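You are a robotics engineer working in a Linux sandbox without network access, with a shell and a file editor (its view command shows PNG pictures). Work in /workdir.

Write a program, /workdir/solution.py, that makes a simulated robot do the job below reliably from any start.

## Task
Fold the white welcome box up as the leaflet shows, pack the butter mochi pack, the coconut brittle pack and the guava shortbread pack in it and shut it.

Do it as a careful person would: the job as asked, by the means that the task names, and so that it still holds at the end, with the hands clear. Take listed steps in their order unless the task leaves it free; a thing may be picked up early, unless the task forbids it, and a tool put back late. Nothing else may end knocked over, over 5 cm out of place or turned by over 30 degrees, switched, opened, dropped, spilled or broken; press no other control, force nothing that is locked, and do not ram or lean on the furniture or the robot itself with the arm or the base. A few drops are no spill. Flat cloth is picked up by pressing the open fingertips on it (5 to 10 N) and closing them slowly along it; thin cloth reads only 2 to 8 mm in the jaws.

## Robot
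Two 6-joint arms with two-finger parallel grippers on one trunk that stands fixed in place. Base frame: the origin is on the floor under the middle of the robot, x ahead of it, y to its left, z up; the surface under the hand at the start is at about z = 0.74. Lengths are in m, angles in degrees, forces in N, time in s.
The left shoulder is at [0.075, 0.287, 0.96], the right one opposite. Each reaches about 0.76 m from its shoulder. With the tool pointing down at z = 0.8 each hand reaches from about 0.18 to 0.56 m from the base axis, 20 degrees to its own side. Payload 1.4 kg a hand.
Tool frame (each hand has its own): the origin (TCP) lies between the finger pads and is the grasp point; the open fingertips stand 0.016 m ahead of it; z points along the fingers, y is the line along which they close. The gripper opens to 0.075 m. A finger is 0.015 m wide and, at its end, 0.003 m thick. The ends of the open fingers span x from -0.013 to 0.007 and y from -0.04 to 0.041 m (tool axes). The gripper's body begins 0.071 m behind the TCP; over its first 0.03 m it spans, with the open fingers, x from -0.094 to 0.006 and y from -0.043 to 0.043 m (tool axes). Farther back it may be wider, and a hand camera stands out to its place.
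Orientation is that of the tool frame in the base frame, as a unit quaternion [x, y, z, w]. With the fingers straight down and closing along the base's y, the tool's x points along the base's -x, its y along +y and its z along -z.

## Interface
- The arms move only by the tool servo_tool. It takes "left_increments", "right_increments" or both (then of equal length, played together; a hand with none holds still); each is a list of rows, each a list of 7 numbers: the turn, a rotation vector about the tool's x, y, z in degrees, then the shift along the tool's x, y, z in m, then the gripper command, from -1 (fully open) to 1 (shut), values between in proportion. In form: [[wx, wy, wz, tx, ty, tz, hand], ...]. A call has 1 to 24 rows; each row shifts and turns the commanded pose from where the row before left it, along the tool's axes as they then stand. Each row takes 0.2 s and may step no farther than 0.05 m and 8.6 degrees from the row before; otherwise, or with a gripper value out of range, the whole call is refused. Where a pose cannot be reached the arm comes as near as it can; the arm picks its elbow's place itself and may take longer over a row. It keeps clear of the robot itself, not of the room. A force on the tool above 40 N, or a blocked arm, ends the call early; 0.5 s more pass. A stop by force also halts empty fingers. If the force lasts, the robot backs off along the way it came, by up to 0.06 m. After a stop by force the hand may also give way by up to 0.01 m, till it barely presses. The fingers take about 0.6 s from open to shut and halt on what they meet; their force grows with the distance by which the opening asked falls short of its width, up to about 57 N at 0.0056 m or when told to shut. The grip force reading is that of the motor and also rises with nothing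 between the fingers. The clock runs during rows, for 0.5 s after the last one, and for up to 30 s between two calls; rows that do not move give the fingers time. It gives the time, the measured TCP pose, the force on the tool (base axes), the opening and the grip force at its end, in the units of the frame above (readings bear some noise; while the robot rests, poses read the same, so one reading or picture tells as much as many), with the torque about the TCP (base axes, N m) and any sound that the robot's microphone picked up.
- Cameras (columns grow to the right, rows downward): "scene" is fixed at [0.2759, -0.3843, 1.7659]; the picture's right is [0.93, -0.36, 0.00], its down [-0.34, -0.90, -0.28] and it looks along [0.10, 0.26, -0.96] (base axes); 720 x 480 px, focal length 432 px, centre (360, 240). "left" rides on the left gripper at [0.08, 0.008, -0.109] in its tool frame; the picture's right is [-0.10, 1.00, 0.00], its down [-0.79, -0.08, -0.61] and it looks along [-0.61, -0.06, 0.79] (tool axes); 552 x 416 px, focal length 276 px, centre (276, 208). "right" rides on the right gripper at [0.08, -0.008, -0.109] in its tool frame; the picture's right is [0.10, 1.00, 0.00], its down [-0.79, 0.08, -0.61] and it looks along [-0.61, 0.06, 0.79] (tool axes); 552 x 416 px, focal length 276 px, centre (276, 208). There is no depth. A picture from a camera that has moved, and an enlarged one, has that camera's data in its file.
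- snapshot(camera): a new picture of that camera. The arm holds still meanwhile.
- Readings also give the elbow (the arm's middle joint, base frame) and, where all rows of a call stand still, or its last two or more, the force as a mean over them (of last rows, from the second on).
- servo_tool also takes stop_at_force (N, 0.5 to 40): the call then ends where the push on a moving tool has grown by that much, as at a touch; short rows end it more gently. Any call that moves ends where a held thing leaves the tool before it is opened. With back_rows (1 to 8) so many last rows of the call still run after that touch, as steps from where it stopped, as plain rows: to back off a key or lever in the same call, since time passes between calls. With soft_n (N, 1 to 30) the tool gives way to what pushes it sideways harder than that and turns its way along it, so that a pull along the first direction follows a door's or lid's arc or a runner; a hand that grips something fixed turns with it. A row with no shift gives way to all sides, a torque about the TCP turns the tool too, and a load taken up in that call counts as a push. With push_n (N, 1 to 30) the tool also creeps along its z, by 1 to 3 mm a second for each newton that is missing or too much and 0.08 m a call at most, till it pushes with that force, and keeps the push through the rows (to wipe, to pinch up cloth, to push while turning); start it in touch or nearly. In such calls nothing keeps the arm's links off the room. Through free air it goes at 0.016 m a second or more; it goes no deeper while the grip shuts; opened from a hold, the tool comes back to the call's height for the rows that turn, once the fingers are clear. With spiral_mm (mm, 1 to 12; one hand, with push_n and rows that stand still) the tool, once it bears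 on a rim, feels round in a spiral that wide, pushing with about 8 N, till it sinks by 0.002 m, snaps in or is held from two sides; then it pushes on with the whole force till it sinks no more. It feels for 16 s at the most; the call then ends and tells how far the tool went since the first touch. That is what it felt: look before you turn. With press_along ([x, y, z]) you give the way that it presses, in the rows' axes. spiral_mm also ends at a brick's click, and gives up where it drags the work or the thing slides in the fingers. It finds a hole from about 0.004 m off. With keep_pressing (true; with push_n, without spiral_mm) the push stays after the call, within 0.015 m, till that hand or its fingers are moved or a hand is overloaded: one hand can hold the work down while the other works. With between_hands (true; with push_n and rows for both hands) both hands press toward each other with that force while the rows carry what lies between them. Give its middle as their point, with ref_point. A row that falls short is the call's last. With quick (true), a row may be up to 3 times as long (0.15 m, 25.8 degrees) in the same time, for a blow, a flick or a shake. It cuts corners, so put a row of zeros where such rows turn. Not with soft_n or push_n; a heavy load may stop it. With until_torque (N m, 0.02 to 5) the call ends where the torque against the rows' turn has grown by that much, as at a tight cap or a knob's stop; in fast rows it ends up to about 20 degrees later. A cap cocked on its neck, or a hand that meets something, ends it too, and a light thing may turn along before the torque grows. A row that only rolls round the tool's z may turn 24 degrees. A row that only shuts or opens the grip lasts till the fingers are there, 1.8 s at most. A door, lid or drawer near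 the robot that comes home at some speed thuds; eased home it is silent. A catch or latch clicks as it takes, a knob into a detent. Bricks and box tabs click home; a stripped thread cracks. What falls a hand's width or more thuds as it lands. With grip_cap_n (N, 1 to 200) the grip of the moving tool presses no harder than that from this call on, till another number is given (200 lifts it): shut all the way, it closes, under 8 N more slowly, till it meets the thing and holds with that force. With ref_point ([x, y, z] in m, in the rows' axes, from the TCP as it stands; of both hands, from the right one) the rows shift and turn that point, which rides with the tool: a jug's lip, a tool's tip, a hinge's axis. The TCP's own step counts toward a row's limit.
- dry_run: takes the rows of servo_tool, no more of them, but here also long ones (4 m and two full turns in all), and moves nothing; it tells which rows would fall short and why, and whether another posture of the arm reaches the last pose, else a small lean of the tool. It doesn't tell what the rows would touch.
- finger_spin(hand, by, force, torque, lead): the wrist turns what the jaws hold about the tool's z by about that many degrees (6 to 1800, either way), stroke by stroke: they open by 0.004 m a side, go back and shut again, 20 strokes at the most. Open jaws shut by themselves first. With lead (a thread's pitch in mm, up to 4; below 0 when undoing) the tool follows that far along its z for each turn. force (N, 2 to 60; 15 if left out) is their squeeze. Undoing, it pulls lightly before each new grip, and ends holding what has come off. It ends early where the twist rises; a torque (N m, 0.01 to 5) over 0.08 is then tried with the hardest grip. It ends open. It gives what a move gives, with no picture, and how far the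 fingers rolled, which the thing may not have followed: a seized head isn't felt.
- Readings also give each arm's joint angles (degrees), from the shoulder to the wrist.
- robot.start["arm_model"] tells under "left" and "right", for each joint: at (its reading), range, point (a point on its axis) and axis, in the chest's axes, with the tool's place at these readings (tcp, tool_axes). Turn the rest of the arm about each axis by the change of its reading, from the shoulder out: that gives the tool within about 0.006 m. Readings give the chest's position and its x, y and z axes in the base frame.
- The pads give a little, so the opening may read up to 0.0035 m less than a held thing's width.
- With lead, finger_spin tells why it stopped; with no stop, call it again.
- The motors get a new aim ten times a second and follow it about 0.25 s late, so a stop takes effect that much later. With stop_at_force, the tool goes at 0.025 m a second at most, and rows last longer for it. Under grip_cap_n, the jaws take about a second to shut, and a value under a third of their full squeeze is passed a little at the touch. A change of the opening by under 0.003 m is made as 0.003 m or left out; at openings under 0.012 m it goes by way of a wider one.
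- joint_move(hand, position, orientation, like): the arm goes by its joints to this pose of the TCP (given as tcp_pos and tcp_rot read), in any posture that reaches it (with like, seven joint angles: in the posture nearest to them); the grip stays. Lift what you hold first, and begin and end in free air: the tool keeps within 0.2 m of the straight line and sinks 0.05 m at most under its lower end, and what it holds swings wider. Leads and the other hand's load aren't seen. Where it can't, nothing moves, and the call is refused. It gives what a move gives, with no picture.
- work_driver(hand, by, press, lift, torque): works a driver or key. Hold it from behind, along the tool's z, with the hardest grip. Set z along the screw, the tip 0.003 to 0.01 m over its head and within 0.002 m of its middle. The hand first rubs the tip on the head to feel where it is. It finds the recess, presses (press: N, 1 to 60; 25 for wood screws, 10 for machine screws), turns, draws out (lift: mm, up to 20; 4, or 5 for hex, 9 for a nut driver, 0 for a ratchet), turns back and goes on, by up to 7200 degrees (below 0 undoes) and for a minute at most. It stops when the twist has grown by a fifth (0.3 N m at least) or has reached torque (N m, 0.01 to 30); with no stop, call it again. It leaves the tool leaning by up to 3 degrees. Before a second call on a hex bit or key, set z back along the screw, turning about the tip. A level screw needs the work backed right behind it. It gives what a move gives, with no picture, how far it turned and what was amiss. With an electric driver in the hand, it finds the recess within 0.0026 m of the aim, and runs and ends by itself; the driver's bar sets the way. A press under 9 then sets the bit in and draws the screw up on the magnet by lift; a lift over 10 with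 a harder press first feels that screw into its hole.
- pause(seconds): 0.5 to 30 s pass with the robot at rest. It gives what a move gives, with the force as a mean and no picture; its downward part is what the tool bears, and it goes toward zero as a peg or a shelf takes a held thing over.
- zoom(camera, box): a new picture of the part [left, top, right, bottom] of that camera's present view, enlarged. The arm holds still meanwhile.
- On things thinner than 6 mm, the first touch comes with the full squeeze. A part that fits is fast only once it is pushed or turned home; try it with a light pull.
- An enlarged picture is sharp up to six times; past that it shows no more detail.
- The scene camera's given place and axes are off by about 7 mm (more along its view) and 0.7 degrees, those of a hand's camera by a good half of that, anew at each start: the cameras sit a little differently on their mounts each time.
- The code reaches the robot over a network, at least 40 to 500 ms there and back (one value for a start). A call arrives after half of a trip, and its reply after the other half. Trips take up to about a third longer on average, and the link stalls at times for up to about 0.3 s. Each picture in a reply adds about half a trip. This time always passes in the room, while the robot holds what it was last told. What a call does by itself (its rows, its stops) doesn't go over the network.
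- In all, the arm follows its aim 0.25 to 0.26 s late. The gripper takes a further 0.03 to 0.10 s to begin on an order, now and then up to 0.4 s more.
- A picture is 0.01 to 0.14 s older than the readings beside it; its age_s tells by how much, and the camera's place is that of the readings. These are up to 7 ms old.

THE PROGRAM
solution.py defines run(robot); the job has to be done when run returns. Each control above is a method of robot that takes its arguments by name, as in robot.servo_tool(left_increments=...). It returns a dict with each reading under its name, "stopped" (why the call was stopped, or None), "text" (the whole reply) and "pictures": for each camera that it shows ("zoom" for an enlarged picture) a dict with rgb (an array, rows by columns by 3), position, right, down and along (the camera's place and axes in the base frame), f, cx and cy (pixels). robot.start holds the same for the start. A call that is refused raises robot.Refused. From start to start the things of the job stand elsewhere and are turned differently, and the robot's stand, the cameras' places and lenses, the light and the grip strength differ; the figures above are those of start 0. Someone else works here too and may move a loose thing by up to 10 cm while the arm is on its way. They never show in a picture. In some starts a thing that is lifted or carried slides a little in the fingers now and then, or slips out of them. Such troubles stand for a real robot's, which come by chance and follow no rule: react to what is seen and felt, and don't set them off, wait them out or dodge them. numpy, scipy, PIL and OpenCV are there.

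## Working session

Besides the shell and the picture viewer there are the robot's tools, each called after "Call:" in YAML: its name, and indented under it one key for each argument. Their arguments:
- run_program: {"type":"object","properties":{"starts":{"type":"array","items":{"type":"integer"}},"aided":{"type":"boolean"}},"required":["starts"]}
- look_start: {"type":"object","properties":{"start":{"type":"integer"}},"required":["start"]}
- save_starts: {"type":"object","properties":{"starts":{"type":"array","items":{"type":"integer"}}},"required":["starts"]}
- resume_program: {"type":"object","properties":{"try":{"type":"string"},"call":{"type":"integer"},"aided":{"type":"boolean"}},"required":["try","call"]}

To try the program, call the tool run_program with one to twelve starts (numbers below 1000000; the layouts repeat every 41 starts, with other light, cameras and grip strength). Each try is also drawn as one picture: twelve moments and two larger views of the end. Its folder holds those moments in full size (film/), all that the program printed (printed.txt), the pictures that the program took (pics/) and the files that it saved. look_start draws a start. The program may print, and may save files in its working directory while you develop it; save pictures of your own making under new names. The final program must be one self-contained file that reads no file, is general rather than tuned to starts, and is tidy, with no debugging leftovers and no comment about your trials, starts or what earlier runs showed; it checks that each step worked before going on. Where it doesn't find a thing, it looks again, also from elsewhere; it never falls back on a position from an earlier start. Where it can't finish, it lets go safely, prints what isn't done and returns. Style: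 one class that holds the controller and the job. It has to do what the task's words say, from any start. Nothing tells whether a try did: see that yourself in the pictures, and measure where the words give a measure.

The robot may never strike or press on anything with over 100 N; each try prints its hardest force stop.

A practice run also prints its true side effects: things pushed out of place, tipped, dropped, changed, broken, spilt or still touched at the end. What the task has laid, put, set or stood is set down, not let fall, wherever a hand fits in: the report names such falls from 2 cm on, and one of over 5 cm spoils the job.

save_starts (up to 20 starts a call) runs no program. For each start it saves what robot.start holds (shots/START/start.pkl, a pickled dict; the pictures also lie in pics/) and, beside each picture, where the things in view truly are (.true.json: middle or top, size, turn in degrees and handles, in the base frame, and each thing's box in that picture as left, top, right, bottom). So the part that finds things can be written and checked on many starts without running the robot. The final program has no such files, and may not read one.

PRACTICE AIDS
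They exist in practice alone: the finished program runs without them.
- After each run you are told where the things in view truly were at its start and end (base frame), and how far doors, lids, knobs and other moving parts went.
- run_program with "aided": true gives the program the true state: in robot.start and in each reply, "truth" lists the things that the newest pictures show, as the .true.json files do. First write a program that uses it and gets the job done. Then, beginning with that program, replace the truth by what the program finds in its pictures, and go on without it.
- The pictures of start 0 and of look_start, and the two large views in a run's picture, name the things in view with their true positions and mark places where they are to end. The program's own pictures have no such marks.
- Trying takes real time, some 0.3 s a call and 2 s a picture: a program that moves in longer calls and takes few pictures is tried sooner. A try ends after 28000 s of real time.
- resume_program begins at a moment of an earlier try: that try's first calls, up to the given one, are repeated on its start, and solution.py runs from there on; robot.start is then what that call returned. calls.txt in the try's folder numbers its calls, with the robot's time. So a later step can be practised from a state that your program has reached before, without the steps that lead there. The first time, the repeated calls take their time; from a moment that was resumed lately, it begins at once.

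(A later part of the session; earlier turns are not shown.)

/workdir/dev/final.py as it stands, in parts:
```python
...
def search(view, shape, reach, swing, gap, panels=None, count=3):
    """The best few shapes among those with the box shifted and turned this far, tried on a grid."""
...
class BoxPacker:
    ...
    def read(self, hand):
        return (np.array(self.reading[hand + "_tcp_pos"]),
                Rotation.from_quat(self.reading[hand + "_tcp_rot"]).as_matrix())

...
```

```bash
cd /workdir; cat > dev/t_stand.py <<'E'
import re,sys,glob
rows=[]
for run in sys.argv[2:]:
  for d in sorted(glob.glob('/workdir/runs/%s_start*'%run)):
    t=open(d+'/log.txt').read()
    for m in re.finditer(r'(right side|left side|lid flap|left lid wing|right lid wing) \((-?\d+), (-?\d+)\) ease (\d+)(.*?) M \w+=(-?\d+)',t,flags=re.S):
        n=''.join(w[0] for w in m[1].split()); body=m[5]
        if ('slid' in body)!=(sys.argv[1]=='low'): continue
        if sys.argv[1]=='low' and '>>' not in body: continue
        body=re.sub(r' >>\d+ stopped in row \d+ \(right hand\): ([^\n]*)\n',lambda k:' !'+('F' if 'force' in k[1] else 'B' if 'block' in k[1] else 'L')+' ',body)
        toks=re.findall(r'![FBL]|-?\d+:-?\d+/w\d+/F-?\d+',body)
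        first=re.search(r':(-?\d+)',toks[0])[1]
        rows.append((n,d.split('start')[1].rjust(3),'%3s,%2s e%s'%(m[2],m[3],m[4]),first+'>'+m[6],' '.join(k if k[0]=='!' else k.split('F')[1] for k in toks[1:]), 'max',max(int(re.search(r':(-?\d+)',k)[1]) for k in toks if k[0]!='!')))
for r in sorted(rows,key=lambda r:r[0]): print(*r)
E
python dev/t_stand.py stand 117 119; echo; python dev/t_stand.py low 117 119 | grep '![FB]'
```

```text
lf  13   0, 1 e44 51>70 25 25 26 24 25 25 26 23 25 23 max 123
lf  20   0, 1 e44 51>69 24 24 25 25 26 25 24 20 22 21 max 120
lf  22   0, 1 e44 53>68 25 27 29 26 28 26 26 24 25 25 max 119
lf  25   0, 1 e44 51>69 25 25 26 25 26 25 24 22 22 23 max 121
lf   3   0, 1 e44 46>71 25 25 25 26 27 27 25 24 25 25 max 124
lf  36   0, 1 e44 42>65 25 28 27 23 23 22 19 16 21 21 max 114
lf  40   0, 1 e44 38>68 26 26 26 27 26 26 24 23 22 23 max 119
lf  58   0, 1 e44 56>70 23 26 23 25 24 25 23 25 22 21 max 121
lf  73   0, 1 e44 54>71 25 26 25 25 25 25 24 22 24 25 max 124
lf   9   0, 1 e44 47>70 26 25 26 26 26 27 27 24 25 24 max 122
lf 101   0, 1 e44 52>72 26 28 28 29 28 29 26 26 28 26 max 124
lf 102   0, 1 e44 51>69 24 24 26 24 25 27 26 24 24 23 max 120
lf 112   0, 1 e44 49>70 27 26 26 26 26 25 24 23 23 24 max 121
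lf 114   0, 1 e44 53>71 24 23 23 24 24 23 26 24 22 23 max 124
lf 142   0, 1 e44 54>69 27 28 26 24 27 28 24 27 25 26 max 120
lf 143   0, 1 e44 51>72 23 23 26 26 24 25 24 26 24 24 max 124
lf 145   0, 1 e44 44>71 24 27 25 28 27 26 24 22 24 22 max 124
lf 186   0, 1 e44 52>71 26 27 28 27 26 27 26 25 24 24 max 123
lf 227   0, 1 e44 37>69 25 28 28 25 26 26 26 22 24 23 max 122
llw  13   0, 1 e44 51>96 25 25 26 23 18 18 24 21 29 30 max 166
llw  20   0, 1 e44 52>97 24 24 26 24 18 17 20 24 29 29 max 169
llw  22   0, 1 e44 52>42 24 29 28 !F 18 26 21 !B 6 !F 3 !F 14 9 !F max 99
llw  22   0,-1 e44 55>96 24 28 27 34 28 22 21 22 24 24 max 167
llw  25   0, 1 e44 52>88 25 28 27 22 20 19 18 21 !F 5 5 !F max 156
llw  25   0, 1 e44 88>98 24 28 27 26 27 22 22 20 28 27 max 167
llw   3   0,-1 e44 52>94 24 25 28 24 18 21 25 19 29 30 max 163
llw  35   0, 1 e44 53>96 25 24 23 20 17 18 18 20 33 32 max 168
llw  36   0, 1 e44 52>94 24 28 27 32 32 27 22 22 31 29 max 162
llw  39   0, 1 e44 52>86 24 23 22 15 16 18 23 19 !F 4 6 !F max 154
llw  39   0,-1 e44 86>99 26 25 22 24 20 18 20 18 31 31 max 170
llw  40   0, 1 e44 52>87 26 25 26 23 20 20 19 22 30 30 max 152
llw  40   0, 1 e44 87>96 24 26 27 25 26 25 24 23 25 25 max 165
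llw  58   0, 1 e44 52>91 25 24 24 19 15 16 18 20 !L 13 5 !F max 158
llw  58   0, 1 e44 91>99 25 25 22 21 20 16 18 16 30 29 max 167
llw  73   0, 1 e44 75>97 24 25 27 26 21 26 20 24 28 29 max 168
llw   9   0, 1 e44 83>98 25 24 22 23 19 16 24 16 30 30 max 168
llw 101   0, 1 e44 52>84 27 23 22 20 19 18 20 22 !F 7 7 !F max 149
llw 101   0, 1 e44 84>98 28 25 23 19 16 17 18 17 32 34 max 169
llw 102   0, 1 e44 82>92 25 25 28 25 20 16 32 18 !F 16 15 max 160
llw 102   0, 1 e44 92>100 25 24 25 26 23 22 20 26 28 27 max 170
llw 112   0, 1 e44 52>96 25 27 23 18 14 15 17 25 24 25 max 165
llw 113   0,-1 e44 72>97 23 26 28 28 28 24 31 25 23 24 max 167
llw 114   0, 1 e44 52>80 23 26 27 24 19 19 19 23 !F 6 3 !F max 141
llw 114   0, 1 e44 80>97 24 26 27 25 22 21 22 23 25 25 max 168
llw 142   0, 1 e44 52>98 25 22 23 14 17 17 17 22 22 22 max 169
llw 143   0, 1 e44 83>98 22 26 27 25 27 18 19 20 31 31 max 168
llw 145   0, 1 e44 52>46 24 29 30 36 !F 11 28 16 14 -1 -0 max 88
llw 145   0,-1 e44 46>44 24 28 28 37 34 !F 7 !B 7 !F 3 !F 9 9 !F max 102
llw 145   0, 1 e44 57>46 24 28 28 !F 17 !F 11 33 17 10 2 3 max 79
llw 145   0,-1 e44 46>44 24 29 30 35 !F 7 !B 5 !F 7 !F 5 !F 12 11 !F max 88
llw 145   0, 1 e44 57>45 24 29 29 35 !F 10 25 27 1 -5 -3 max 87
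llw 145   0,-1 e44 45>45 24 27 28 36 33 !F 5 !F 8 !F 3 !F 10 10 !F max 103
llw 145   0, 1 e44 59>75 24 28 29 !F 18 36 29 24 !B 10 !F 16 12 max 125
llw 145   0,-1 e44 75>77 25 29 28 32 36 !F 7 36 31 !F 7 9 max 130
llw 145   0, 1 e44 77>78 24 27 28 35 38 !F 10 34 32 !F 8 10 max 126
llw 145   0, 1 e44 78>80 22 30 29 33 38 !F 12 28 32 !F 7 8 max 133
llw 145   0,-1 e44 80>98 23 27 28 34 38 36 32 27 22 23 max 168
llw 183   0, 1 e44 72>98 26 26 22 21 19 18 17 18 30 30 max 169
llw 186   0, 1 e44 52>42 25 28 28 39 !F 10 !B 7 !F 4 !F 6 !F 5 6 !F max 85
llw 186   0, 1 e44 42>92 25 29 27 31 34 26 19 28 31 31 max 158
llw 186   0, 1 e44 92>92 25 29 29 38 !F 11 33 25 26 !F 8 7 max 144
llw 227   0, 1 e44 52>42 24 28 29 34 !F 10 32 !B 6 !F 10 !F 6 6 !F max 85
llw 227   0, 1 e44 42>70 24 32 32 !F 13 23 24 26 27 !F 7 6 max 136
llw 227   0,-1 e44 70>95 22 30 27 30 37 36 31 25 23 24 max 166
ls  13   0, 1 e44 51>84 25 26 26 25 22 19 19 22 19 21 max 146
ls  20   0, 1 e44 52>84 24 26 28 25 22 20 18 19 20 17 max 146
ls  25   0, 1 e44 51>85 26 26 27 26 23 21 20 19 21 18 max 146
ls   3   0, 1 e44 51>84 25 28 27 24 20 19 22 26 22 19 max 146
ls  35   0, 1 e44 52>85 26 25 26 24 19 22 21 20 21 20 max 147
ls  39   0, 1 e44 52>74 25 28 25 23 18 17 21 !L 6 !F 4 6 max 131
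ls  40   0, 1 e44 51>76 25 26 26 26 25 23 22 20 !L 5 4 max 134
ls  58   0, 1 e44 51>84 24 23 21 19 16 18 19 18 20 18 max 146
ls  73   0, 1 e44 51>84 24 27 27 24 21 20 23 22 23 22 max 147
ls   9   0, 1 e44 51>51 25 26 23 24 !F 2 21 29 33 !B 4 -2 max 82
ls   9   0, 1 e44 51>84 25 24 26 21 21 20 19 24 24 17 max 146
ls 102   0, 1 e44 51>76 24 26 26 23 17 18 18 23 !L 5 5 max 134
ls 104   0, 1 e44 59>54 26 29 29 32 37 !F 9 35 11 21 19 max 92
ls 104   0, 1 e44 54>84 25 29 29 32 34 34 27 30 22 21 max 145
ls 112   0, 1 e44 51>83 27 25 20 17 16 17 19 20 18 16 max 144
ls 113   0, 1 e44 52>76 23 29 27 35 36 33 23 20 !L 7 6 max 137
ls 142   0, 1 e44 58>86 28 29 28 25 24 20 20 20 21 19 max 149
ls 145   0, 1 e44 51>76 25 29 28 32 33 34 30 22 !L 5 6 max 138
ls 183   0, 1 e44 52>86 27 27 25 24 21 19 21 20 21 19 max 148
ls 186   0, 1 e44 51>82 26 29 28 34 35 26 29 25 24 24 max 140
ls 227   0, 1 e44 51>86 24 28 29 32 36 31 28 28 23 23 max 149
rlw  13 -12,-1 e35 51>92 21 24 26 24 23 20 20 22 22 23 max 160
rlw  20   0, 1 e29 51>90 24 23 25 22 20 20 21 19 22 22 max 154
rlw  20   0, 1 e29 90>99 25 24 23 23 22 21 20 21 25 24 max 168
rlw  22 -12,-1 e38 51>68 25 19 19 15 14 27 !F 8 !F 6 32 32 max 126
rlw  22   0, 1 e29 68>95 25 23 23 19 15 15 18 18 19 22 max 166
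rlw  25   0, 1 e35 61>91 24 25 24 21 18 19 20 20 25 24 max 158
rlw  25   0, 1 e35 91>99 24 24 24 23 21 20 22 20 24 23 max 168
rlw   3   0, 1 e29 51>87 24 25 24 23 21 19 20 20 22 22 max 152
rlw   3 -12,-1 e29 87>99 23 23 24 25 20 22 22 21 24 25 max 169
rlw  35   0, 1 e29 51>74 24 26 24 22 20 19 19 21 !L 3 3 max 138
rlw  35   0, 1 e26 74>94 23 26 24 26 25 23 22 24 27 24 max 165
rlw  36   0, 1 e35 50>41 25 21 21 16 14 18 28 !F 1 33 34 !F max 75
rlw  36   0,-1 e35 52>84 24 23 22 16 13 17 17 18 25 24 max 147
rlw  36   0, 1 e32 84>98 25 21 20 17 16 16 17 18 24 23 max 168
rlw  39   0,-1 e35 50>94 24 26 28 26 24 23 22 23 24 24 max 163
rlw  40   0, 1 e32 53>94 25 24 23 23 22 20 20 21 22 23 max 164
rlw  58   0,-1 e32 52>87 25 25 28 25 24 22 24 23 24 24 max 150
rlw  58   0,-1 e32 87>99 21 26 27 27 26 26 25 24 24 24 max 169
rlw  73   0,-1 e35 51>88 24 23 25 23 20 19 20 20 22 23 max 153
rlw  73   0, 1 e32 88>98 23 23 24 22 19 18 19 20 27 26 max 168
rlw   9   0, 1 e29 54>97 26 25 26 25 24 23 24 24 24 26 max 168
rlw 101  12, 1 e35 55>95 24 25 26 28 28 24 22 22 25 25 max 163
rlw 102   0,-1 e29 51>88 24 23 23 20 20 20 21 21 22 23 max 152
rlw 102   0,-1 e29 88>99 21 26 24 22 24 22 23 22 26 26 max 170
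rlw 112   0,-1 e32 54>96 24 27 30 32 32 31 29 28 28 27 max 166
rlw 113   0,-1 e32 52>91 24 22 21 19 16 17 18 22 24 24 max 156
rlw 113   0,-1 e29 91>100 22 24 23 20 21 19 20 20 23 23 max 169
rlw 114   0,-1 e35 50>88 22 23 24 24 20 18 19 19 23 24 max 153
rlw 114   0, 1 e32 88>99 23 22 25 23 20 20 18 21 24 23 max 169
rlw 142   0, 1 e32 51>90 25 27 28 30 29 25 24 24 24 24 max 155
rlw 142  12, 1 e32 90>98 19 28 28 29 30 26 24 25 28 28 max 167
rlw 143   0, 1 e29 51>88 24 23 24 21 20 18 20 21 22 22 max 152
rlw 143   0, 1 e29 88>98 23 23 25 24 20 18 19 22 25 24 max 167
rlw 145   0, 1 e38 50>62 26 20 20 16 16 22 25 !F 8 28 29 max 116
rlw 145 -12,-1 e32 62>92 24 22 21 18 16 17 21 26 22 22 max 160
rlw 183   0, 1 e32 61>98 23 28 28 31 30 29 27 25 23 22 max 170
rlw 186   0,-1 e35 52>67 25 23 22 17 15 22 !F 4 !F 6 32 31 max 121
rlw 186   0, 1 e35 67>96 26 25 23 20 15 17 18 18 25 24 max 167
rlw 227   0, 1 e35 51>49 25 21 21 16 14 17 24 !F 9 36 37 max 73
rlw 227 -12,-1 e32 49>75 23 19 21 20 20 19 24 !L 4 24 25 max 124
rs  13 -24,-1 e41 50>83 22 25 25 22 21 22 20 20 23 23 max 144
rs  20  24, 1 e38 46>79 19 23 23 22 22 21 21 20 21 21 max 136
rs  22  12,-1 e44 52>83 26 25 23 22 19 18 19 18 21 19 max 144
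rs  25  24,-1 e44 52>72 23 24 23 23 22 18 19 20 !L 4 4 !F max 137
rs   3  24, 1 e44 47>73 22 25 24 23 21 21 21 !L 6 !L 6 4 max 128
rs  35  24,-1 e32 50>80 23 26 26 25 21 22 24 23 23 22 max 138
rs  39  12, 1 e44 51>84 23 26 26 24 22 20 21 23 27 22 max 147
rs  40  12, 1 e26 50>72 23 23 24 22 21 20 20 22 24 22 max 128
rs  58   0, 1 e35 52>82 24 26 25 26 24 23 21 23 22 22 max 141
rs  73  12, 1 e44 51>82 23 26 26 25 20 19 20 19 21 20 max 142
rs   9  24,-1 e44 51>82 23 23 26 28 24 22 23 22 23 23 max 142
rs 101  24, 1 e29 52>82 23 24 25 26 26 25 25 22 25 24 max 140
rs 102  24, 1 e38 43>74 22 23 22 22 22 18 21 20 20 22 max 132
rs 104  12,-1 e44 52>83 26 23 22 19 17 16 18 18 24 20 max 144
rs 112  24, 1 e41 42>80 23 29 27 24 25 24 23 25 24 24 max 138
rs 113   0,-1 e29 52>68 25 22 23 20 18 18 20 25 !F 4 5 max 124
rs 142  24, 1 e32 48>78 22 24 24 26 23 23 21 23 23 23 max 134
rs 143  24, 1 e38 61>83 23 25 25 24 25 22 22 20 22 21 max 145
rs 145  12,-1 e44 51>83 26 22 22 18 18 17 17 18 19 18 max 143
rs 183  24, 1 e32 56>83 23 26 25 25 24 21 22 24 23 23 max 143
rs 227  12,-1 e44 50>81 26 22 23 19 16 13 16 16 20 19 max 140

ls  13   0, 1 e26 5>8 26 23 24 24 24 22 25 25 !F 6 24 23 20 21 max 20
ls  39   0, 1 e44 20>23 26 25 24 26 25 25 !F 4 20 19 18 19 18 20 max 43
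ls 102   0, 1 e26 3>5 24 24 25 23 25 24 27 27 !F 9 28 25 23 23 max 15
ls 102   0, 1 e44 7>17 24 26 25 26 26 26 20 21 !F 4 21 19 18 19 max 42
ls 112   0, 1 e44 31>43 28 27 25 24 21 18 16 16 16 !F 3 19 18 19 max 77
ls 113   0, 1 e26 4>4 24 22 23 23 24 25 28 28 !F 9 30 31 28 29 max 14
rs  22   0,-1 e44 16>28 25 22 26 26 26 26 28 29 23 23 18 !F 3 4 !F max 62
rs  22   0,-1 e44 28>41 27 25 27 27 27 28 27 27 23 20 22 !L 2 !F 6 5 !F max 78
rs 186   0,-1 e44 16>31 28 24 28 26 27 29 28 22 23 20 18 !F 5 3 !F max 62
```

```bash
cd /workdir; ls; ls dev; wc -l dev/eyes.py dev/arms.py dev/box.py dev/runner.py dev/final_v10.py
```

```text
ckpt
dev
pics
runs
shots
solution.py
start0
__pycache__
arms.py
arms_v1.py
arms_v10.py
arms_v2.py
arms_v3.py
arms_v4.py
arms_v5.py
arms_v6.py
arms_v7.py
arms_v8.py
arms_v9.py
box.py
box_v1.py
box_v10.py
box_v2.py
box_v3.py
box_v4.py
box_v5.py
box_v6.py
box_v7.py
box_v8.py
box_v9.py
build.py
dbg.py
errs.pkl
exp_flat.py
exp_near.py
exp_near2.py
exp_slip.py
exp_views.py
exp_wing.py
eyes.py
fake.py
final.py
final_v1.py
final_v10.py
fit.py
geo.py
job.py
job_v1.py
job_v2.py
kin.py
lib.py
mont.py
mosaic.npy
off.py
outline.py
reach.py
rect.py
roll.sh
runner.py
sheet.py
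show.sh
sights.pkl
stub_main.py
t_cal.py
t_cal2.py
t_cal3.py
t_cal4.py
t_col.py
t_conv.py
t_cover.py
t_design.py
t_desk.py
t_dry.py
t_ear.py
t_ear2.py
t_ease.py
t_edge.py
t_elbow.py
t_first.py
t_fit.py
t_flat.py
t_flat2.py
t_kin.py
t_lid.py
t_lint.py
t_look.py
t_loose.py
t_merit.py
t_ms.py
t_near.py
t_near2.py
t_outline.py
t_pack.py
t_packx.py
t_pk.py
t_raise.py
t_route.py
t_search.py
t_seq.py
t_shelf.py
t_stand.py
t_stat.py
t_sweep.py
t_tips.py
t_wing35.py
top.py
vis.py
wingsum.sh
   391 dev/eyes.py
   522 dev/arms.py
   808 dev/box.py
   109 dev/runner.py
  1680 dev/final_v10.py
  3510 total
```

```bash
cd /workdir; cat dev/arms.py
```

```text
from eyes import *

# What may be amiss in an arm, as mean and spread: the joints' zeros (degrees), their sag (degrees per N m),
# and the shift (mm) and turn (degrees) of its camera on the mount.
FLAW_MEAN = np.r_[np.zeros(6), 0, 0.05, 0.12, 0.2, 0.6, 0, np.zeros(6)]
FLAW_SPREAD = np.r_[[1.5] * 6, 0.01, 0.03, 0.06, 0.2, 0.3, 0.01, [3] * 3, [0.35] * 3]
STRETCHED = 26                   # with the elbow straighter than this, the force readings go wild
LEVEL = (0, 0)
TILTS = [LEVEL, (3, 0), (1.5, 2.6), (-1.5, 2.6), (-3, 0), (-1.5, -2.6), (1.5, -2.6)]   # of a camera not yet calibrated
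FLAT = np.r_[10, 10, 4, [0.01] * len(CREASES)]


class Arms:
    def __init__(self, robot):
        self.robot = robot
        self.reading = robot.start
        chest = np.array(robot.start["chest position"])
        self.arms, self.flaws, self.mounts = {}, {}, {}
        for hand in HANDS:
            model = robot.start["arm_model"][hand]
            axes = np.array(model["axis"])[JOINTS]
            self.arms[hand] = dict(
                at=np.radians(np.array(model["at"])[JOINTS]),
                range=np.radians(np.array(model["range"])[JOINTS]),
                point=np.array(model["point"])[JOINTS] + chest,
                axis=axes / np.linalg.norm(axes, axis=1)[:, None],
                tcp=np.array(model["tcp"]) + chest,
                rot=Rotation.from_matrix(np.array(model["tool_axes"]).T).as_matrix())
            self.flaws[hand] = FLAW_MEAN.copy()
            view, (p, rot) = make_view(robot.start["pictures"][hand], True), self.read(hand)
            self.mounts[hand] = rot.T @ (view["eye"] - p / MM), rot.T @ view["rot"]
        self.sent = {hand: self.read(hand) for hand in HANDS}
        self.command = {hand: self.pose(hand) for hand in HANDS}
        self.opening = {hand: 75.0 for hand in HANDS}
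        self.shape = np.r_[450.0, -150.0, 180.0, np.zeros(len(CREASES))]
        self.heard = ""
        self.depth = 0.605
        self.inboard = 0.42
        self.places = {}
        self.row = 0.0
        self.holder = None

    # ---------------------------------------------------------------- the arms

    def read(self, hand):
        return (np.array(self.reading[hand + "_tcp_pos"]),
                Rotation.from_quat(self.reading[hand + "_tcp_rot"]).as_matrix())

    def pose(self, hand):
        """Where the tool truly is."""
        (p, rot), (shift, twist) = self.read(hand), self.error(hand, self.joints(hand))
        return p + shift, twist @ rot

    def joints(self, hand):
        return np.radians(np.array(self.reading[hand + "_joint angles"])[JOINTS])

    def width(self, hand):
        return self.reading[hand + "_grip_width"] / MM

    def force(self, hand):
        return np.array(self.reading[hand + "_force"])

    def shoulder(self, hand):
        return self.arms[hand]["point"][0] * [1, 1, 0]

    def forward(self, hand, q):
        """Place and orientation of the tool, and a point on each joint's axis with that axis."""
        arm = self.arms[hand]
        rot, shift, points, axes = np.eye(3), np.zeros(3), [], []
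        for point, axis, angle in zip(arm["point"], arm["axis"], q - arm["at"]):
            points.append(rot @ point + shift)
            axes.append(rot @ axis)
            rot = rot @ cv2.Rodrigues(axis * angle)[0]
            shift = points[-1] - rot @ point
        return rot @ arm["tcp"] + shift, rot @ arm["rot"], np.array(points), np.array(axes)

    def error(self, hand, q, flaws=None):
        """The shift and the turn from where the tool is read to where it is, at these joint angles."""
        flaws = self.flaws[hand] if flaws is None else flaws
        p, rot, points, axes = self.forward(hand, q)
        masses = [(1, 1.0, (points[1] + points[2]) / 2), (2, 1.3, 0.7 * points[2] + 0.3 * points[3]),
                  (3, 0.4, points[3]), (4, 0.4, points[4]), (5, 0.8, p - 0.1 * rot[:, 2])]
        torque = sum(9.8 * mass * np.sum(np.cross(UP, at - points) * axes, 1) * (np.arange(6) <= joint)
                     for joint, mass, at in masses)
        true, true_rot, _, _ = self.forward(hand, q + np.radians(flaws[:6] + flaws[6:12] * torque))
        return true - p, true_rot @ rot.T

    def inverse(self, hand, p, rot, q=None):
        """Joint angles for a pose, and how far inside their ranges they are (below 0: out of reach)."""
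        arm = self.arms[hand]
        low, high = arm["range"].T
        offset = np.radians(self.flaws[hand][:6])
        if q is None:
            out = p - 0.2 * rot[:, 2] - self.shoulder(hand)
            q = np.r_[np.arctan2(out[1], out[0]), np.radians([30, 100, 60, 90, 0])]
            q[0] *= np.sign(arm["axis"][0, 2])
            _, now_rot, _, axes = self.forward(hand, q)
            twist = now_rot.T @ rot
            q[5] = np.arctan2(twist[1, 0] - twist[0, 1], twist[0, 0] + twist[1, 1]) * (axes[5] @ now_rot[:, 2])
        for _ in range(30):
            now, now_rot, points, axes = self.forward(hand, q + offset)
            error = np.r_[p - now, 0.2 * np.radians(spin_of(rot @ now_rot.T))]
            if np.linalg.norm(error) < 1e-4:
                spare = np.degrees(np.minimum(q - low, high - q).min())
                return q, min(spare, np.degrees(q[2]) - STRETCHED, (self.depth - points[4, 0]) / MM / 2)
            jacobian = np.vstack([np.cross(axes, now - points).T, 0.2 * axes.T])
            step = jacobian.T @ np.linalg.solve(jacobian @ jacobian.T + 1e-4 * np.eye(6), error)
            q = np.clip(q + step * min(1, 0.4 / np.abs(step).max()), low, high)
        return q, -STRETCHED - np.linalg.norm(error) / MM

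    def room(self, hand, poses):
        """The least margin of the joints along these poses, in degrees."""
        q, least = None, 180
        for pose in poses:
            q, margin = self.inverse(hand, pose[0], pose[1], q)
            least = min(least, margin)
        return least

    def within_reach(self, hand, p, rot, seed=None):
        """The place nearest to p, toward the shoulder, that the tool can take, with its joint angles."""
        back = unit((self.shoulder(hand) - p) * [1, 1, 0])
        for nearer in np.arange(0, 0.12, 0.012):
            q, margin = self.inverse(hand, p + back * nearer, rot, seed)
            if margin > 3:
                return p + back * nearer, q
        return p, self.inverse(hand, p, rot, seed)[0]

    def eased(self, hand, tip, rot, margin=8, most=64):
        """This orientation, pointed away from the shoulder as far as the arm needs to bring the fingertips there."""
        axis, best = np.cross(tip - self.shoulder(hand), UP), (-np.inf, rot)
        for more in range(0, most, 4):
            tilted = turn(axis, more) @ rot
            spare = self.inverse(hand, tip - tilted[:, 2] * TIP, tilted)[1]
            if spare > best[0]:
                best = spare + 1, tilted
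            if spare > margin:
                break
        return best[1]

    def bearing(self, hand, p, rot, force, at=None):
        """The command that makes the soft arm push with this force while the tool is at (p, rot)."""
        q, _ = self.inverse(hand, p, rot, self.joints(hand))
        now, now_rot, points, axes = self.forward(hand, q)
        at = p + rot[:, 2] * TIP if at is None else at
        torque = np.cross(axes, at + now - p - points) @ force
        bent, bent_rot, _, _ = self.forward(hand, q + torque * (1 / STIFFNESS + np.radians(self.flaws[hand][6:12])))
        return p + bent - now, bent_rot @ now_rot.T @ rot

    def slack(self, hand, p, rot, at=None):
        """How much higher than at this pose the tool has met what it now bears on."""
        return (self.command[hand][0] - self.bearing(hand, p, rot, -self.force(hand)[2] * UP, at)[0])[2]

    def rows(self, hand, way, step, sweep, count):
        """The rows that take the tool through these true poses, each with the opening to have on the way there."""
        p0, rot0 = self.sent[hand]
        q, rows = self.joints(hand), []
        for p, rot, *opening in way:
            self.command[hand] = p, rot
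            if opening:
                self.opening[hand] = float(np.clip(opening[0], 0, 75))
            q, _ = self.inverse(hand, p, rot, q)
            shift, twist = self.error(hand, q)
            p, rot = p - shift, twist.T @ rot
            angles = spin_of(rot0.T @ rot)
            n = int(max(count, np.ceil(np.linalg.norm(p - p0) / step), np.ceil(np.linalg.norm(angles) / sweep)))
            for i in range(n):
                here = rot0 @ spin(angles * i / n)
                rows.append([float(v) for v in (*angles / n, *here.T @ (p - p0) / n, 1 - self.opening[hand] / 37.5)])
            p0, rot0 = p, rot
        self.sent[hand] = p0, rot0
        return rows

    def move(self, hand, way, step=0.03, sweep=7.0, count=1, **options):
        """Runs a hand through a list of (place, orientation[, opening]); False if it fell short."""
        rows = self.rows(hand, way, step, sweep, count)
        for first in range(0, len(rows), 24):
            self.reading = self.robot.servo_tool(**{hand + "_increments": rows[first:first + 24]}, **options)
            self.heard += "".join(line for line in self.reading["text"].splitlines() if "heard" in line)
            if self.reading["stopped"] or hand + " hand out of reach" in self.reading["text"]:
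                self.regain(hand)
                return False
        return True

    def tare(self, hand):
        """Reckons further rows from where the hand now rests, so that its droop drops out of them."""
        self.sent[hand], self.command[hand] = self.read(hand), self.pose(hand)

    def regain(self, stopped):
        """A call that ends early leaves the hands commanded to where they are: one that held the box presses again."""
        for hand in HANDS:
            if hand == stopped or self.force(hand)[2] < 14:
                self.tare(hand)
                if hand == self.holder != stopped:
                    self.bear_down(hand)

    def bear_down(self, hand):
        """Holds the box down with a hand that touches it."""
        self.holder = None
        p, rot = self.pose(hand)[0], self.command[hand][1]
        self.move(hand, [self.bearing(hand, p + UP * 2 * MM, rot, -23 * UP)], count=3)
        self.holder = hand

    def shift(self, hand, by, **options):
        p, rot = self.command[hand]
        return self.move(hand, [(p + by, rot)], **options)

    def jaws(self, hand, opening, **options):
        return self.move(hand, [(*self.command[hand], opening)], **options)

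    def wait(self, seconds):
        self.reading = self.robot.pause(seconds=seconds)

    def follow(self, hand, way, tries=1, limit=14, sink=3, most=np.inf):
        """Goes through the poses one by one and makes up for the soft arm's lag; False if it is borne up too hard."""
        lag = self.command[hand][0] - self.pose(hand)[0]
        for p, rot, *opening in way:
            for _ in range(tries):
                lag = np.clip(lag / MM, [-limit, -limit, -sink], [limit, limit, 12]) * MM
                for _ in range(3):
                    self.move(hand, [(p + lag, rot, *opening)], step=0.012)
                    if "left the tool" not in self.reading["text"]:
                        break
                miss = p - self.pose(hand)[0]
                lag += 0.9 * miss
                if np.linalg.norm(miss) < 1.5 * MM:
                    break
            self.trace(None, miss, hand)
            if self.force(hand)[2] > most:
                return False
        return True

    def raised(self, hand, p, rot, height):
        """The pose over this one with the fingertips at that height or more, and its joint angles."""
        tip = p + rot[:, 2] * TIP
        tip[2] = max(tip[2], height)
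        rot = self.eased(hand, tip, rot, 7, 32)
        p, q = self.within_reach(hand, tip - rot[:, 2] * TIP, rot)
        return p, rot, q

    def travel(self, hand, p, rot, opening, height=0.845):
        """Goes up to a free height, across with the wrist turning the way it can, and down to the pose."""
        for _ in range(3):
            p0, rot0 = self.pose(hand)
            self.sent[hand] = self.sent[hand] if np.linalg.norm(self.command[hand][0] - p0) < 0.03 else self.read(hand)
            start, start_rot, q0 = self.raised(hand, p0, rot0, height)
            end, end_rot, q1 = self.raised(hand, p, rot, height)
            n = int(max(1, np.ceil(np.degrees(np.abs(q1 - q0).max()) / 12)))
            way = [(start, start_rot)]
            for s in np.arange(1, n) / n:
                between = self.raised(hand, start + s * (end - start), self.forward(hand, q0 + s * (q1 - q0))[1], 0)
                way.append((*between[:2], opening))
            way.append((end, end_rot, opening))
            shares = np.minimum(np.array([26, 14, 6, 0]) * MM / (np.linalg.norm(end - p) + 1e-6), 1)
            way += [(p + s * (end - p), rot @ spin(s * spin_of(rot.T @ end_rot))) for s in shares]
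            if self.move(hand, way, step=0.035, sweep=8, grip_cap_n=200):
                self.tare(hand)
                return True
        return False

    def touch(self, hand, depth=28, step=1.2):
        """Lowers the hand till it bears on something, harder than the joints' friction reads on the way down."""
        borne = np.clip(self.force(hand)[2] + 6, 8, 18)
        felt = [self.force(hand)[2]]  # dev
        for _ in range(int(depth / step)):
            self.shift(hand, -UP * step * MM)
            felt.append(self.force(hand)[2])  # dev
            if self.force(hand)[2] > borne:
                self.note("T" + ",".join("%.0f" % f for f in felt))
                return
        self.note("T" + ",".join("%.0f" % f for f in felt))
        raise RuntimeError("the %s hand found nothing under it" % hand)

    def lift(self, hand, by=60):
        """Takes the load off a pressing hand where it stands, then raises it."""
        p, rot = self.pose(hand)
        self.holder = None if hand == self.holder else self.holder
        top, _ = self.within_reach(hand, p + UP * by * MM, rot, self.joints(hand))
        self.move(hand, [(p + UP * 2 * MM, rot), (p + UP * 8 * MM, rot), (top, rot)], count=2)

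    def park(self, hand, height=0.845):
        side = 1 if hand == "left" else -1
        self.travel(hand, np.array([0.25, side * 0.42, 0.97]), frame(-UP, np.array([-1.0, -side * 0.5, 0])), 75, height)

    # ---------------------------------------------------------------- the box's frame

    def axes(self):
        return turn(UP, self.shape[2])

    def at(self, x, y, z=0.0):
        """A point of the box's frame (mm) in the base frame."""
        return UP * TABLE + (np.r_[self.shape[:2], 0] + self.axes() @ [x, y, z]) * MM

    def along(self, x, y, z=0.0):
        return self.axes() @ unit([x, y, z])

    def angle(self, name):
        return self.shape[2 + PANELS.index(name)]

    def bent(self, angles):
        """The present shape with these creases at other angles."""
        shape = self.shape.copy()
        for name, angle in angles.items():
            shape[2 + PANELS.index(name)] = angle
        return shape

    def panel(self, name, angle=None):
        """A panel's crease point and its unit vectors: to the free edge, along the crease, out of its inner face."""
        _, point, outward, _ = CREASES[name]
        rot, shift = (part[PANELS.index(name)] for part in layout(self.bent({} if angle is None else {name: angle})))
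        out = rot @ [*outward, 0]
        return (rot @ [*point, CARD / 2] + shift) * MM, out, np.cross(out, rot[:, 2]), rot[:, 2]

    # ---------------------------------------------------------------- seeing

    def camera(self, hand, tool, q, flaws):
        """Place (mm) and axes of a hand's camera, and the true TCP, from the tool's pose as it is read."""
        shift, twist = self.error(hand, q, flaws)
        p, rot = (tool[0] + shift) / MM, twist @ tool[1]
        eye, axes = self.mounts[hand]
        return dict(eye=p + rot @ (eye + flaws[12:15]), rot=rot @ spin(flaws[15:]) @ axes, pivot=p)

    def view(self, hand):
        view = make_view(self.robot.snapshot(camera=hand)["pictures"][hand], True)
        eye, axes = self.mounts[hand]
        rot = view["rot"] @ axes.T
        view.update(hand=hand, tool=((view["eye"] - rot @ eye) * MM, rot), q=self.joints(hand),
                    spread=[0.3, 0.3, 1.2, 0.3, 0.3, 0.2])
        return {**view, **self.camera(hand, view["tool"], view["q"], self.flaws[hand])}

    def overview(self, middle, size):
        """The scene camera's enlarged view of the table around this point, this far to each side."""
        whole = make_view(self.robot.start["pictures"]["scene"], False)
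        corners = pixels(whole, np.array([middle / MM + [x * size[0], y * size[1], 0] for x in (-1, 1) for y in (-1, 1)]))
        frame_size = np.array(whole["blind"].shape[::-1])
        half = frame_size * min(0.5, np.max(np.ptp(corners, axis=0) / frame_size) / 2)
        centre = np.clip((corners.max(0) + corners.min(0)) / 2, half, frame_size - half)
        reply = self.robot.zoom(camera="scene", box=[int(v) for v in (*centre - half, *centre + half)])
        view = make_view(reply["pictures"]["zoom"], False)
        return {**view, "pivot": view["eye"], "spread": [0.1, 0.1, 8, 0.01, 0.01, 0.01]}

    def locate(self, view, tries, spread, panels=None, enough=0.62):
        """The shape that fits a view best, the view put right, and the share of the box's rims that it bears out.

        Each try is a tilt of the camera and a search (reach, swing, gap); they end once the share is enough."""
        best = -np.inf, self.shape.copy(), view, 0
        for tilt, *area in tries:
            tilted = displaced(view, np.r_[0, 0, 0, tilt, 0])
            for shape in search(tilted, self.shape, *area, panels) if area else [self.shape]:
                shape, seen, _ = refine(tilted, shape, spread, panels=panels)
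                good, total = agreement(seen, shape, panels)
                if good - 0.4 * total > best[0]:
                    best = good - 0.4 * total, shape, seen, good / (total + 8)
            if best[3] > enough:
                break
        return best[1:]

    def find_blank(self):
        """Place and turn of the flat box, from the scene camera or else from the right hand's."""
        area = (160, 240), 54, 8
        view = self.overview(np.array([0.45, -0.2, TABLE]), (280, 480))
        shape, _, share = self.locate(view, [(LEVEL, *area)], FLAT)
        self.note("blank", shape[:3], share)
        for y in (-0.2, -0.33, -0.07):
            if share < 0.66:
                self.hover("right", np.array([0.32, y, 1.0]), frame(-UP, np.array([-1.0, 0, 0])), 75)
                view = {**self.view("right"), "spread": [0.3, 0.3, 8, 2.5, 2.5, 0.3]}
                shape, _, share = self.locate(view, [(tilt, *area) for tilt in TILTS], FLAT, enough=0.8)
                self.note("blank", shape[:3], share)
                self.park("right")
        if share < 0.66:
            raise RuntimeError("the flat box is not to be seen")
        return shape[:3]

    def get_bearings(self):
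        """Finds the flat box and calibrates the arms on it; anew if it was moved meanwhile."""
        for hand in HANDS:
            self.park(hand)
        place = self.find_blank()
        for _ in range(3):
            self.shape[:3] = before = place
            self.depth = max(0.605, place[0] * MM + 0.12)
            self.inboard = np.clip(place[0] * MM + 0.03, 0.42, 0.49)
            done = self.calibrate()
            place = self.find_blank()
            if done and np.linalg.norm(place - before) < 10:
                return
        raise RuntimeError("the hands' cameras cannot make out the box")

    def fit(self, view, loose):
        """The box's shape in a view, the view put right and the share of rims borne out, leaving out loose creases."""
        creases, panels = np.where(self.shape[3:] > 5, 2.5, 1), ~carried(loose)
        if self.holder:
            found = self.locate(view, [(LEVEL,)], np.r_[2, 2, 0.7, creases], panels)
            if found[2] > 0.5:
                return found
        return self.locate(view, [(LEVEL,), (LEVEL, 30, 10, 5), (LEVEL, 128, 36, 8)], np.r_[10, 10, 4, creases], panels)

    def glance(self, hand, *loose, least=0.58):
        """Takes the box's shape from the hand's picture if that shows it plainly, and gives the picture."""
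        shape, seen, share = self.fit(self.view(hand), loose)
        if share > least:
            self.shape = shape
            return seen

    def look(self, hand, *loose):
        """Finds the box in the hand's picture, if need be from higher up and from other sides."""
        seen, side = self.glance(hand, *loose), 1 if hand == "right" else -1
        height = max(0.94, self.pose(hand)[0][2] - TIP)
        for x, y, roll, least in ((0, 100, 0, 0.55), (60, 100, 50, 0.5), (0, 100 if self.holder else 0, -40, 0.45)):
            if not seen:
                rot = frame(-UP, turn(UP, side * roll) @ [-1, 0, 0])
                self.hover(hand, self.at(x, side * y), rot, self.opening[hand], height)
                seen = self.glance(hand, *loose, least=least)
        if not seen:
            raise RuntimeError("the box is not to be made out")
        return seen

    def measure(self, hand, spots, ranges, height=215, lean=0):
        """Looks down from over these spots (x, y, roll) and finds the angles of creases, each within its range.

        One view alone is misled by a panel that it sees square on or edge-on."""
        sights, index = [], [2 + PANELS.index(name) for name in ranges]
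        for x, y, roll in spots:
            rot = turn(self.along(1, 0), lean) @ frame(-UP, self.along(cos(roll), sin(roll)))
            self.hover(hand, self.at(x, y, height), rot, 75, TABLE + (105 if height < 250 else 250) * MM)
            sights.append((self.look(hand, *ranges), self.shape.copy()))

        def merit(angles):
            merits = []
            for seen, shape in sights:
                shape[index] = angles
                good, total = agreement(seen, shape, carried(ranges))
                merits.append((good - 0.4 * total) * min(1, 0.2 + max(breadth(seen, shape, name) for name in ranges) / 14))
            return sum(merits)

        self.shape[index] = max(itertools.product(*(range(*limits) for limits in ranges.values())), key=merit)

    def hover(self, hand, p, rot, opening, height=0.845):
        self.travel(hand, *self.raised(hand, p, rot, height)[:2], opening, height)

    def approach(self, hand, target, opening, height=0.845):
        """Goes over the pose that target() gives, looks at the box from there, and goes down to where it then is."""
        for _ in range(0 if self.holder else 4):
            p, rot = target()[:2]
            self.hover(hand, p, rot, opening, height)
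            self.look(hand)
            if np.linalg.norm(target()[0] - p) < 20 * MM:
                break
        p, rot = target()[:2]
        heights = [up * MM for up in (55, 45, 30, 15, 0) if not up or self.room(hand, [(p + UP * up * MM, rot)]) > 4]
        self.travel(hand, p + UP * heights[0], rot, opening, height)
        self.follow(hand, [(p + UP * up, rot) for up in heights[1:]])

    def calibrate(self):
        """Looks at the flat blank with both hands from several postures, and finds what is amiss in the arms."""
        sights, tips = [], {}
        self.flaws = {hand: FLAW_MEAN.copy() for hand in HANDS}
        stations = {"right": [(40, 0, 110, 0, 0, 90), (0, -40, 60, 0, 0, 45), (60, -40, 170, -35, -20, 45),
                              (120, 200, 110, -35, 0, 45), (120, 40, 60, 0, 25, -45), (0, -40, 60, 20, 0, -45),
                              (60, -60, 110, -30, -15, -90), (120, 160, 60, -15, 25, -90)],
                    "left": [(60, -60, 110, 10, 10, 0), (120, -20, 110, -15, -15, 0), (170, -60, 60, 45, 25, 45),
                             (0, -40, 60, 45, -20, 45), (-40, -80, 60, -15, 25, 45), (170, -200, 170, -20, 25, 0),
                             (0, -200, 110, 45, 0, -90), (120, -40, 150, -15, 25, -90)]}
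        for hand, spots in stations.items():
            lights = []
            for x, y, z, lean, pitch, roll in spots:
                upright = frame(-UP, turn(UP, roll) @ [-1, 0, 0])
                rot = self.eased(hand, self.at(x, y, z), spin([-lean, -pitch, 0]) @ upright)
                if self.inverse(hand, self.at(x, y, z), rot)[1] < 3:
                    continue
                self.travel(hand, self.at(x, y, z) - rot[:, 2] * TIP, rot, 75)
                view = self.view(hand)
                lights.append(view["light"])
                view["spread"] = [0.3, 0.3, 8, 2.5, 2.5, 0.3]
                shape, seen, _ = self.locate(view, [(tilt, 54, 9, 6) for tilt in TILTS], FLAT, enough=0.8)
                shape, seen, information = refine({**seen, "spread": [8, 8, 8, 3, 3, 3]}, shape, FLAT * 1e-4)
                good, total = agreement(seen, shape)
                self.note(hand, "%.2f %.2f %d" % (0, good / max(total, 1), total), shape[:3] - self.shape[:3])
                if good > 0.8 * total > 50:
                    scatter = np.linalg.inv(information[-6:, -6:]) + np.diag([0.5] * 3 + [0.1] * 3) ** 2
                    sights.append((seen, shape, np.linalg.inv(np.linalg.cholesky(scatter))))
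                    tips[hand] = {**view, "light": np.percentile(lights, 70, axis=0)}
                    self.adjust(sights, tips if len(lights) > 2 else {})
            self.park(hand)
            if sum(seen["hand"] == hand for seen, _, _ in sights) < 3:
                return False
        return True

    def adjust(self, sights, tips):
        """Fits the arms' flaws and the blank's pose to where the cameras saw themselves and the fingertips."""
        corners = np.array([[5.5, -39.5, TIP / MM], [5.5, 39.5, TIP / MM]])

        def tip_pixels(hand, flaws):
            eye, axes = self.mounts[hand]
            return pixels({**tips[hand], "eye": eye + flaws[12:15], "rot": spin(flaws[15:]) @ axes}, corners)

        seen_tips = {hand: [fingertip(tips[hand]["light"], near) for near in tip_pixels(hand, FLAW_MEAN)] for hand in tips}

        def misfits(x):
            flaws = dict(zip(HANDS, x[3:].reshape(2, -1)))
            parts = [(x[:3] - self.shape[:3]) / [30, 30, 3]] + [(f - FLAW_MEAN) / FLAW_SPREAD for f in flaws.values()]
            parts += [np.ravel(tip_pixels(hand, flaws[hand]) - seen_tips[hand]) for hand in tips]
            for seen, shape, whiten in sights:
                camera = self.camera(seen["hand"], seen["tool"], seen["q"], flaws[seen["hand"]])
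                rot = turn(UP, shape[2] - x[2])
                eye = rot @ (camera["eye"] - [*x[:2], 0]) + [*shape[:2], 0]
                twist = rot @ camera["rot"] @ seen["rot"].T
                parts.append(whiten @ np.r_[eye + twist @ (seen["pivot"] - seen["eye"]) - seen["pivot"], spin_of(twist)])
            return np.concatenate(parts)

        fit = least_squares(misfits, np.r_[self.shape[:3], np.ravel([self.flaws[hand] for hand in HANDS])],
                            loss="soft_l1", f_scale=2, max_nfev=12)
        self.shape[:3] = fit.x[:3]
        self.flaws = dict(zip(HANDS, fit.x[3:].reshape(2, -1)))
        self.command = {hand: self.pose(hand) for hand in HANDS}
        self.fitted = fit

    def note(self, *words):
        pass

    def trace(self, name, miss, hand="right"):
        pass
```

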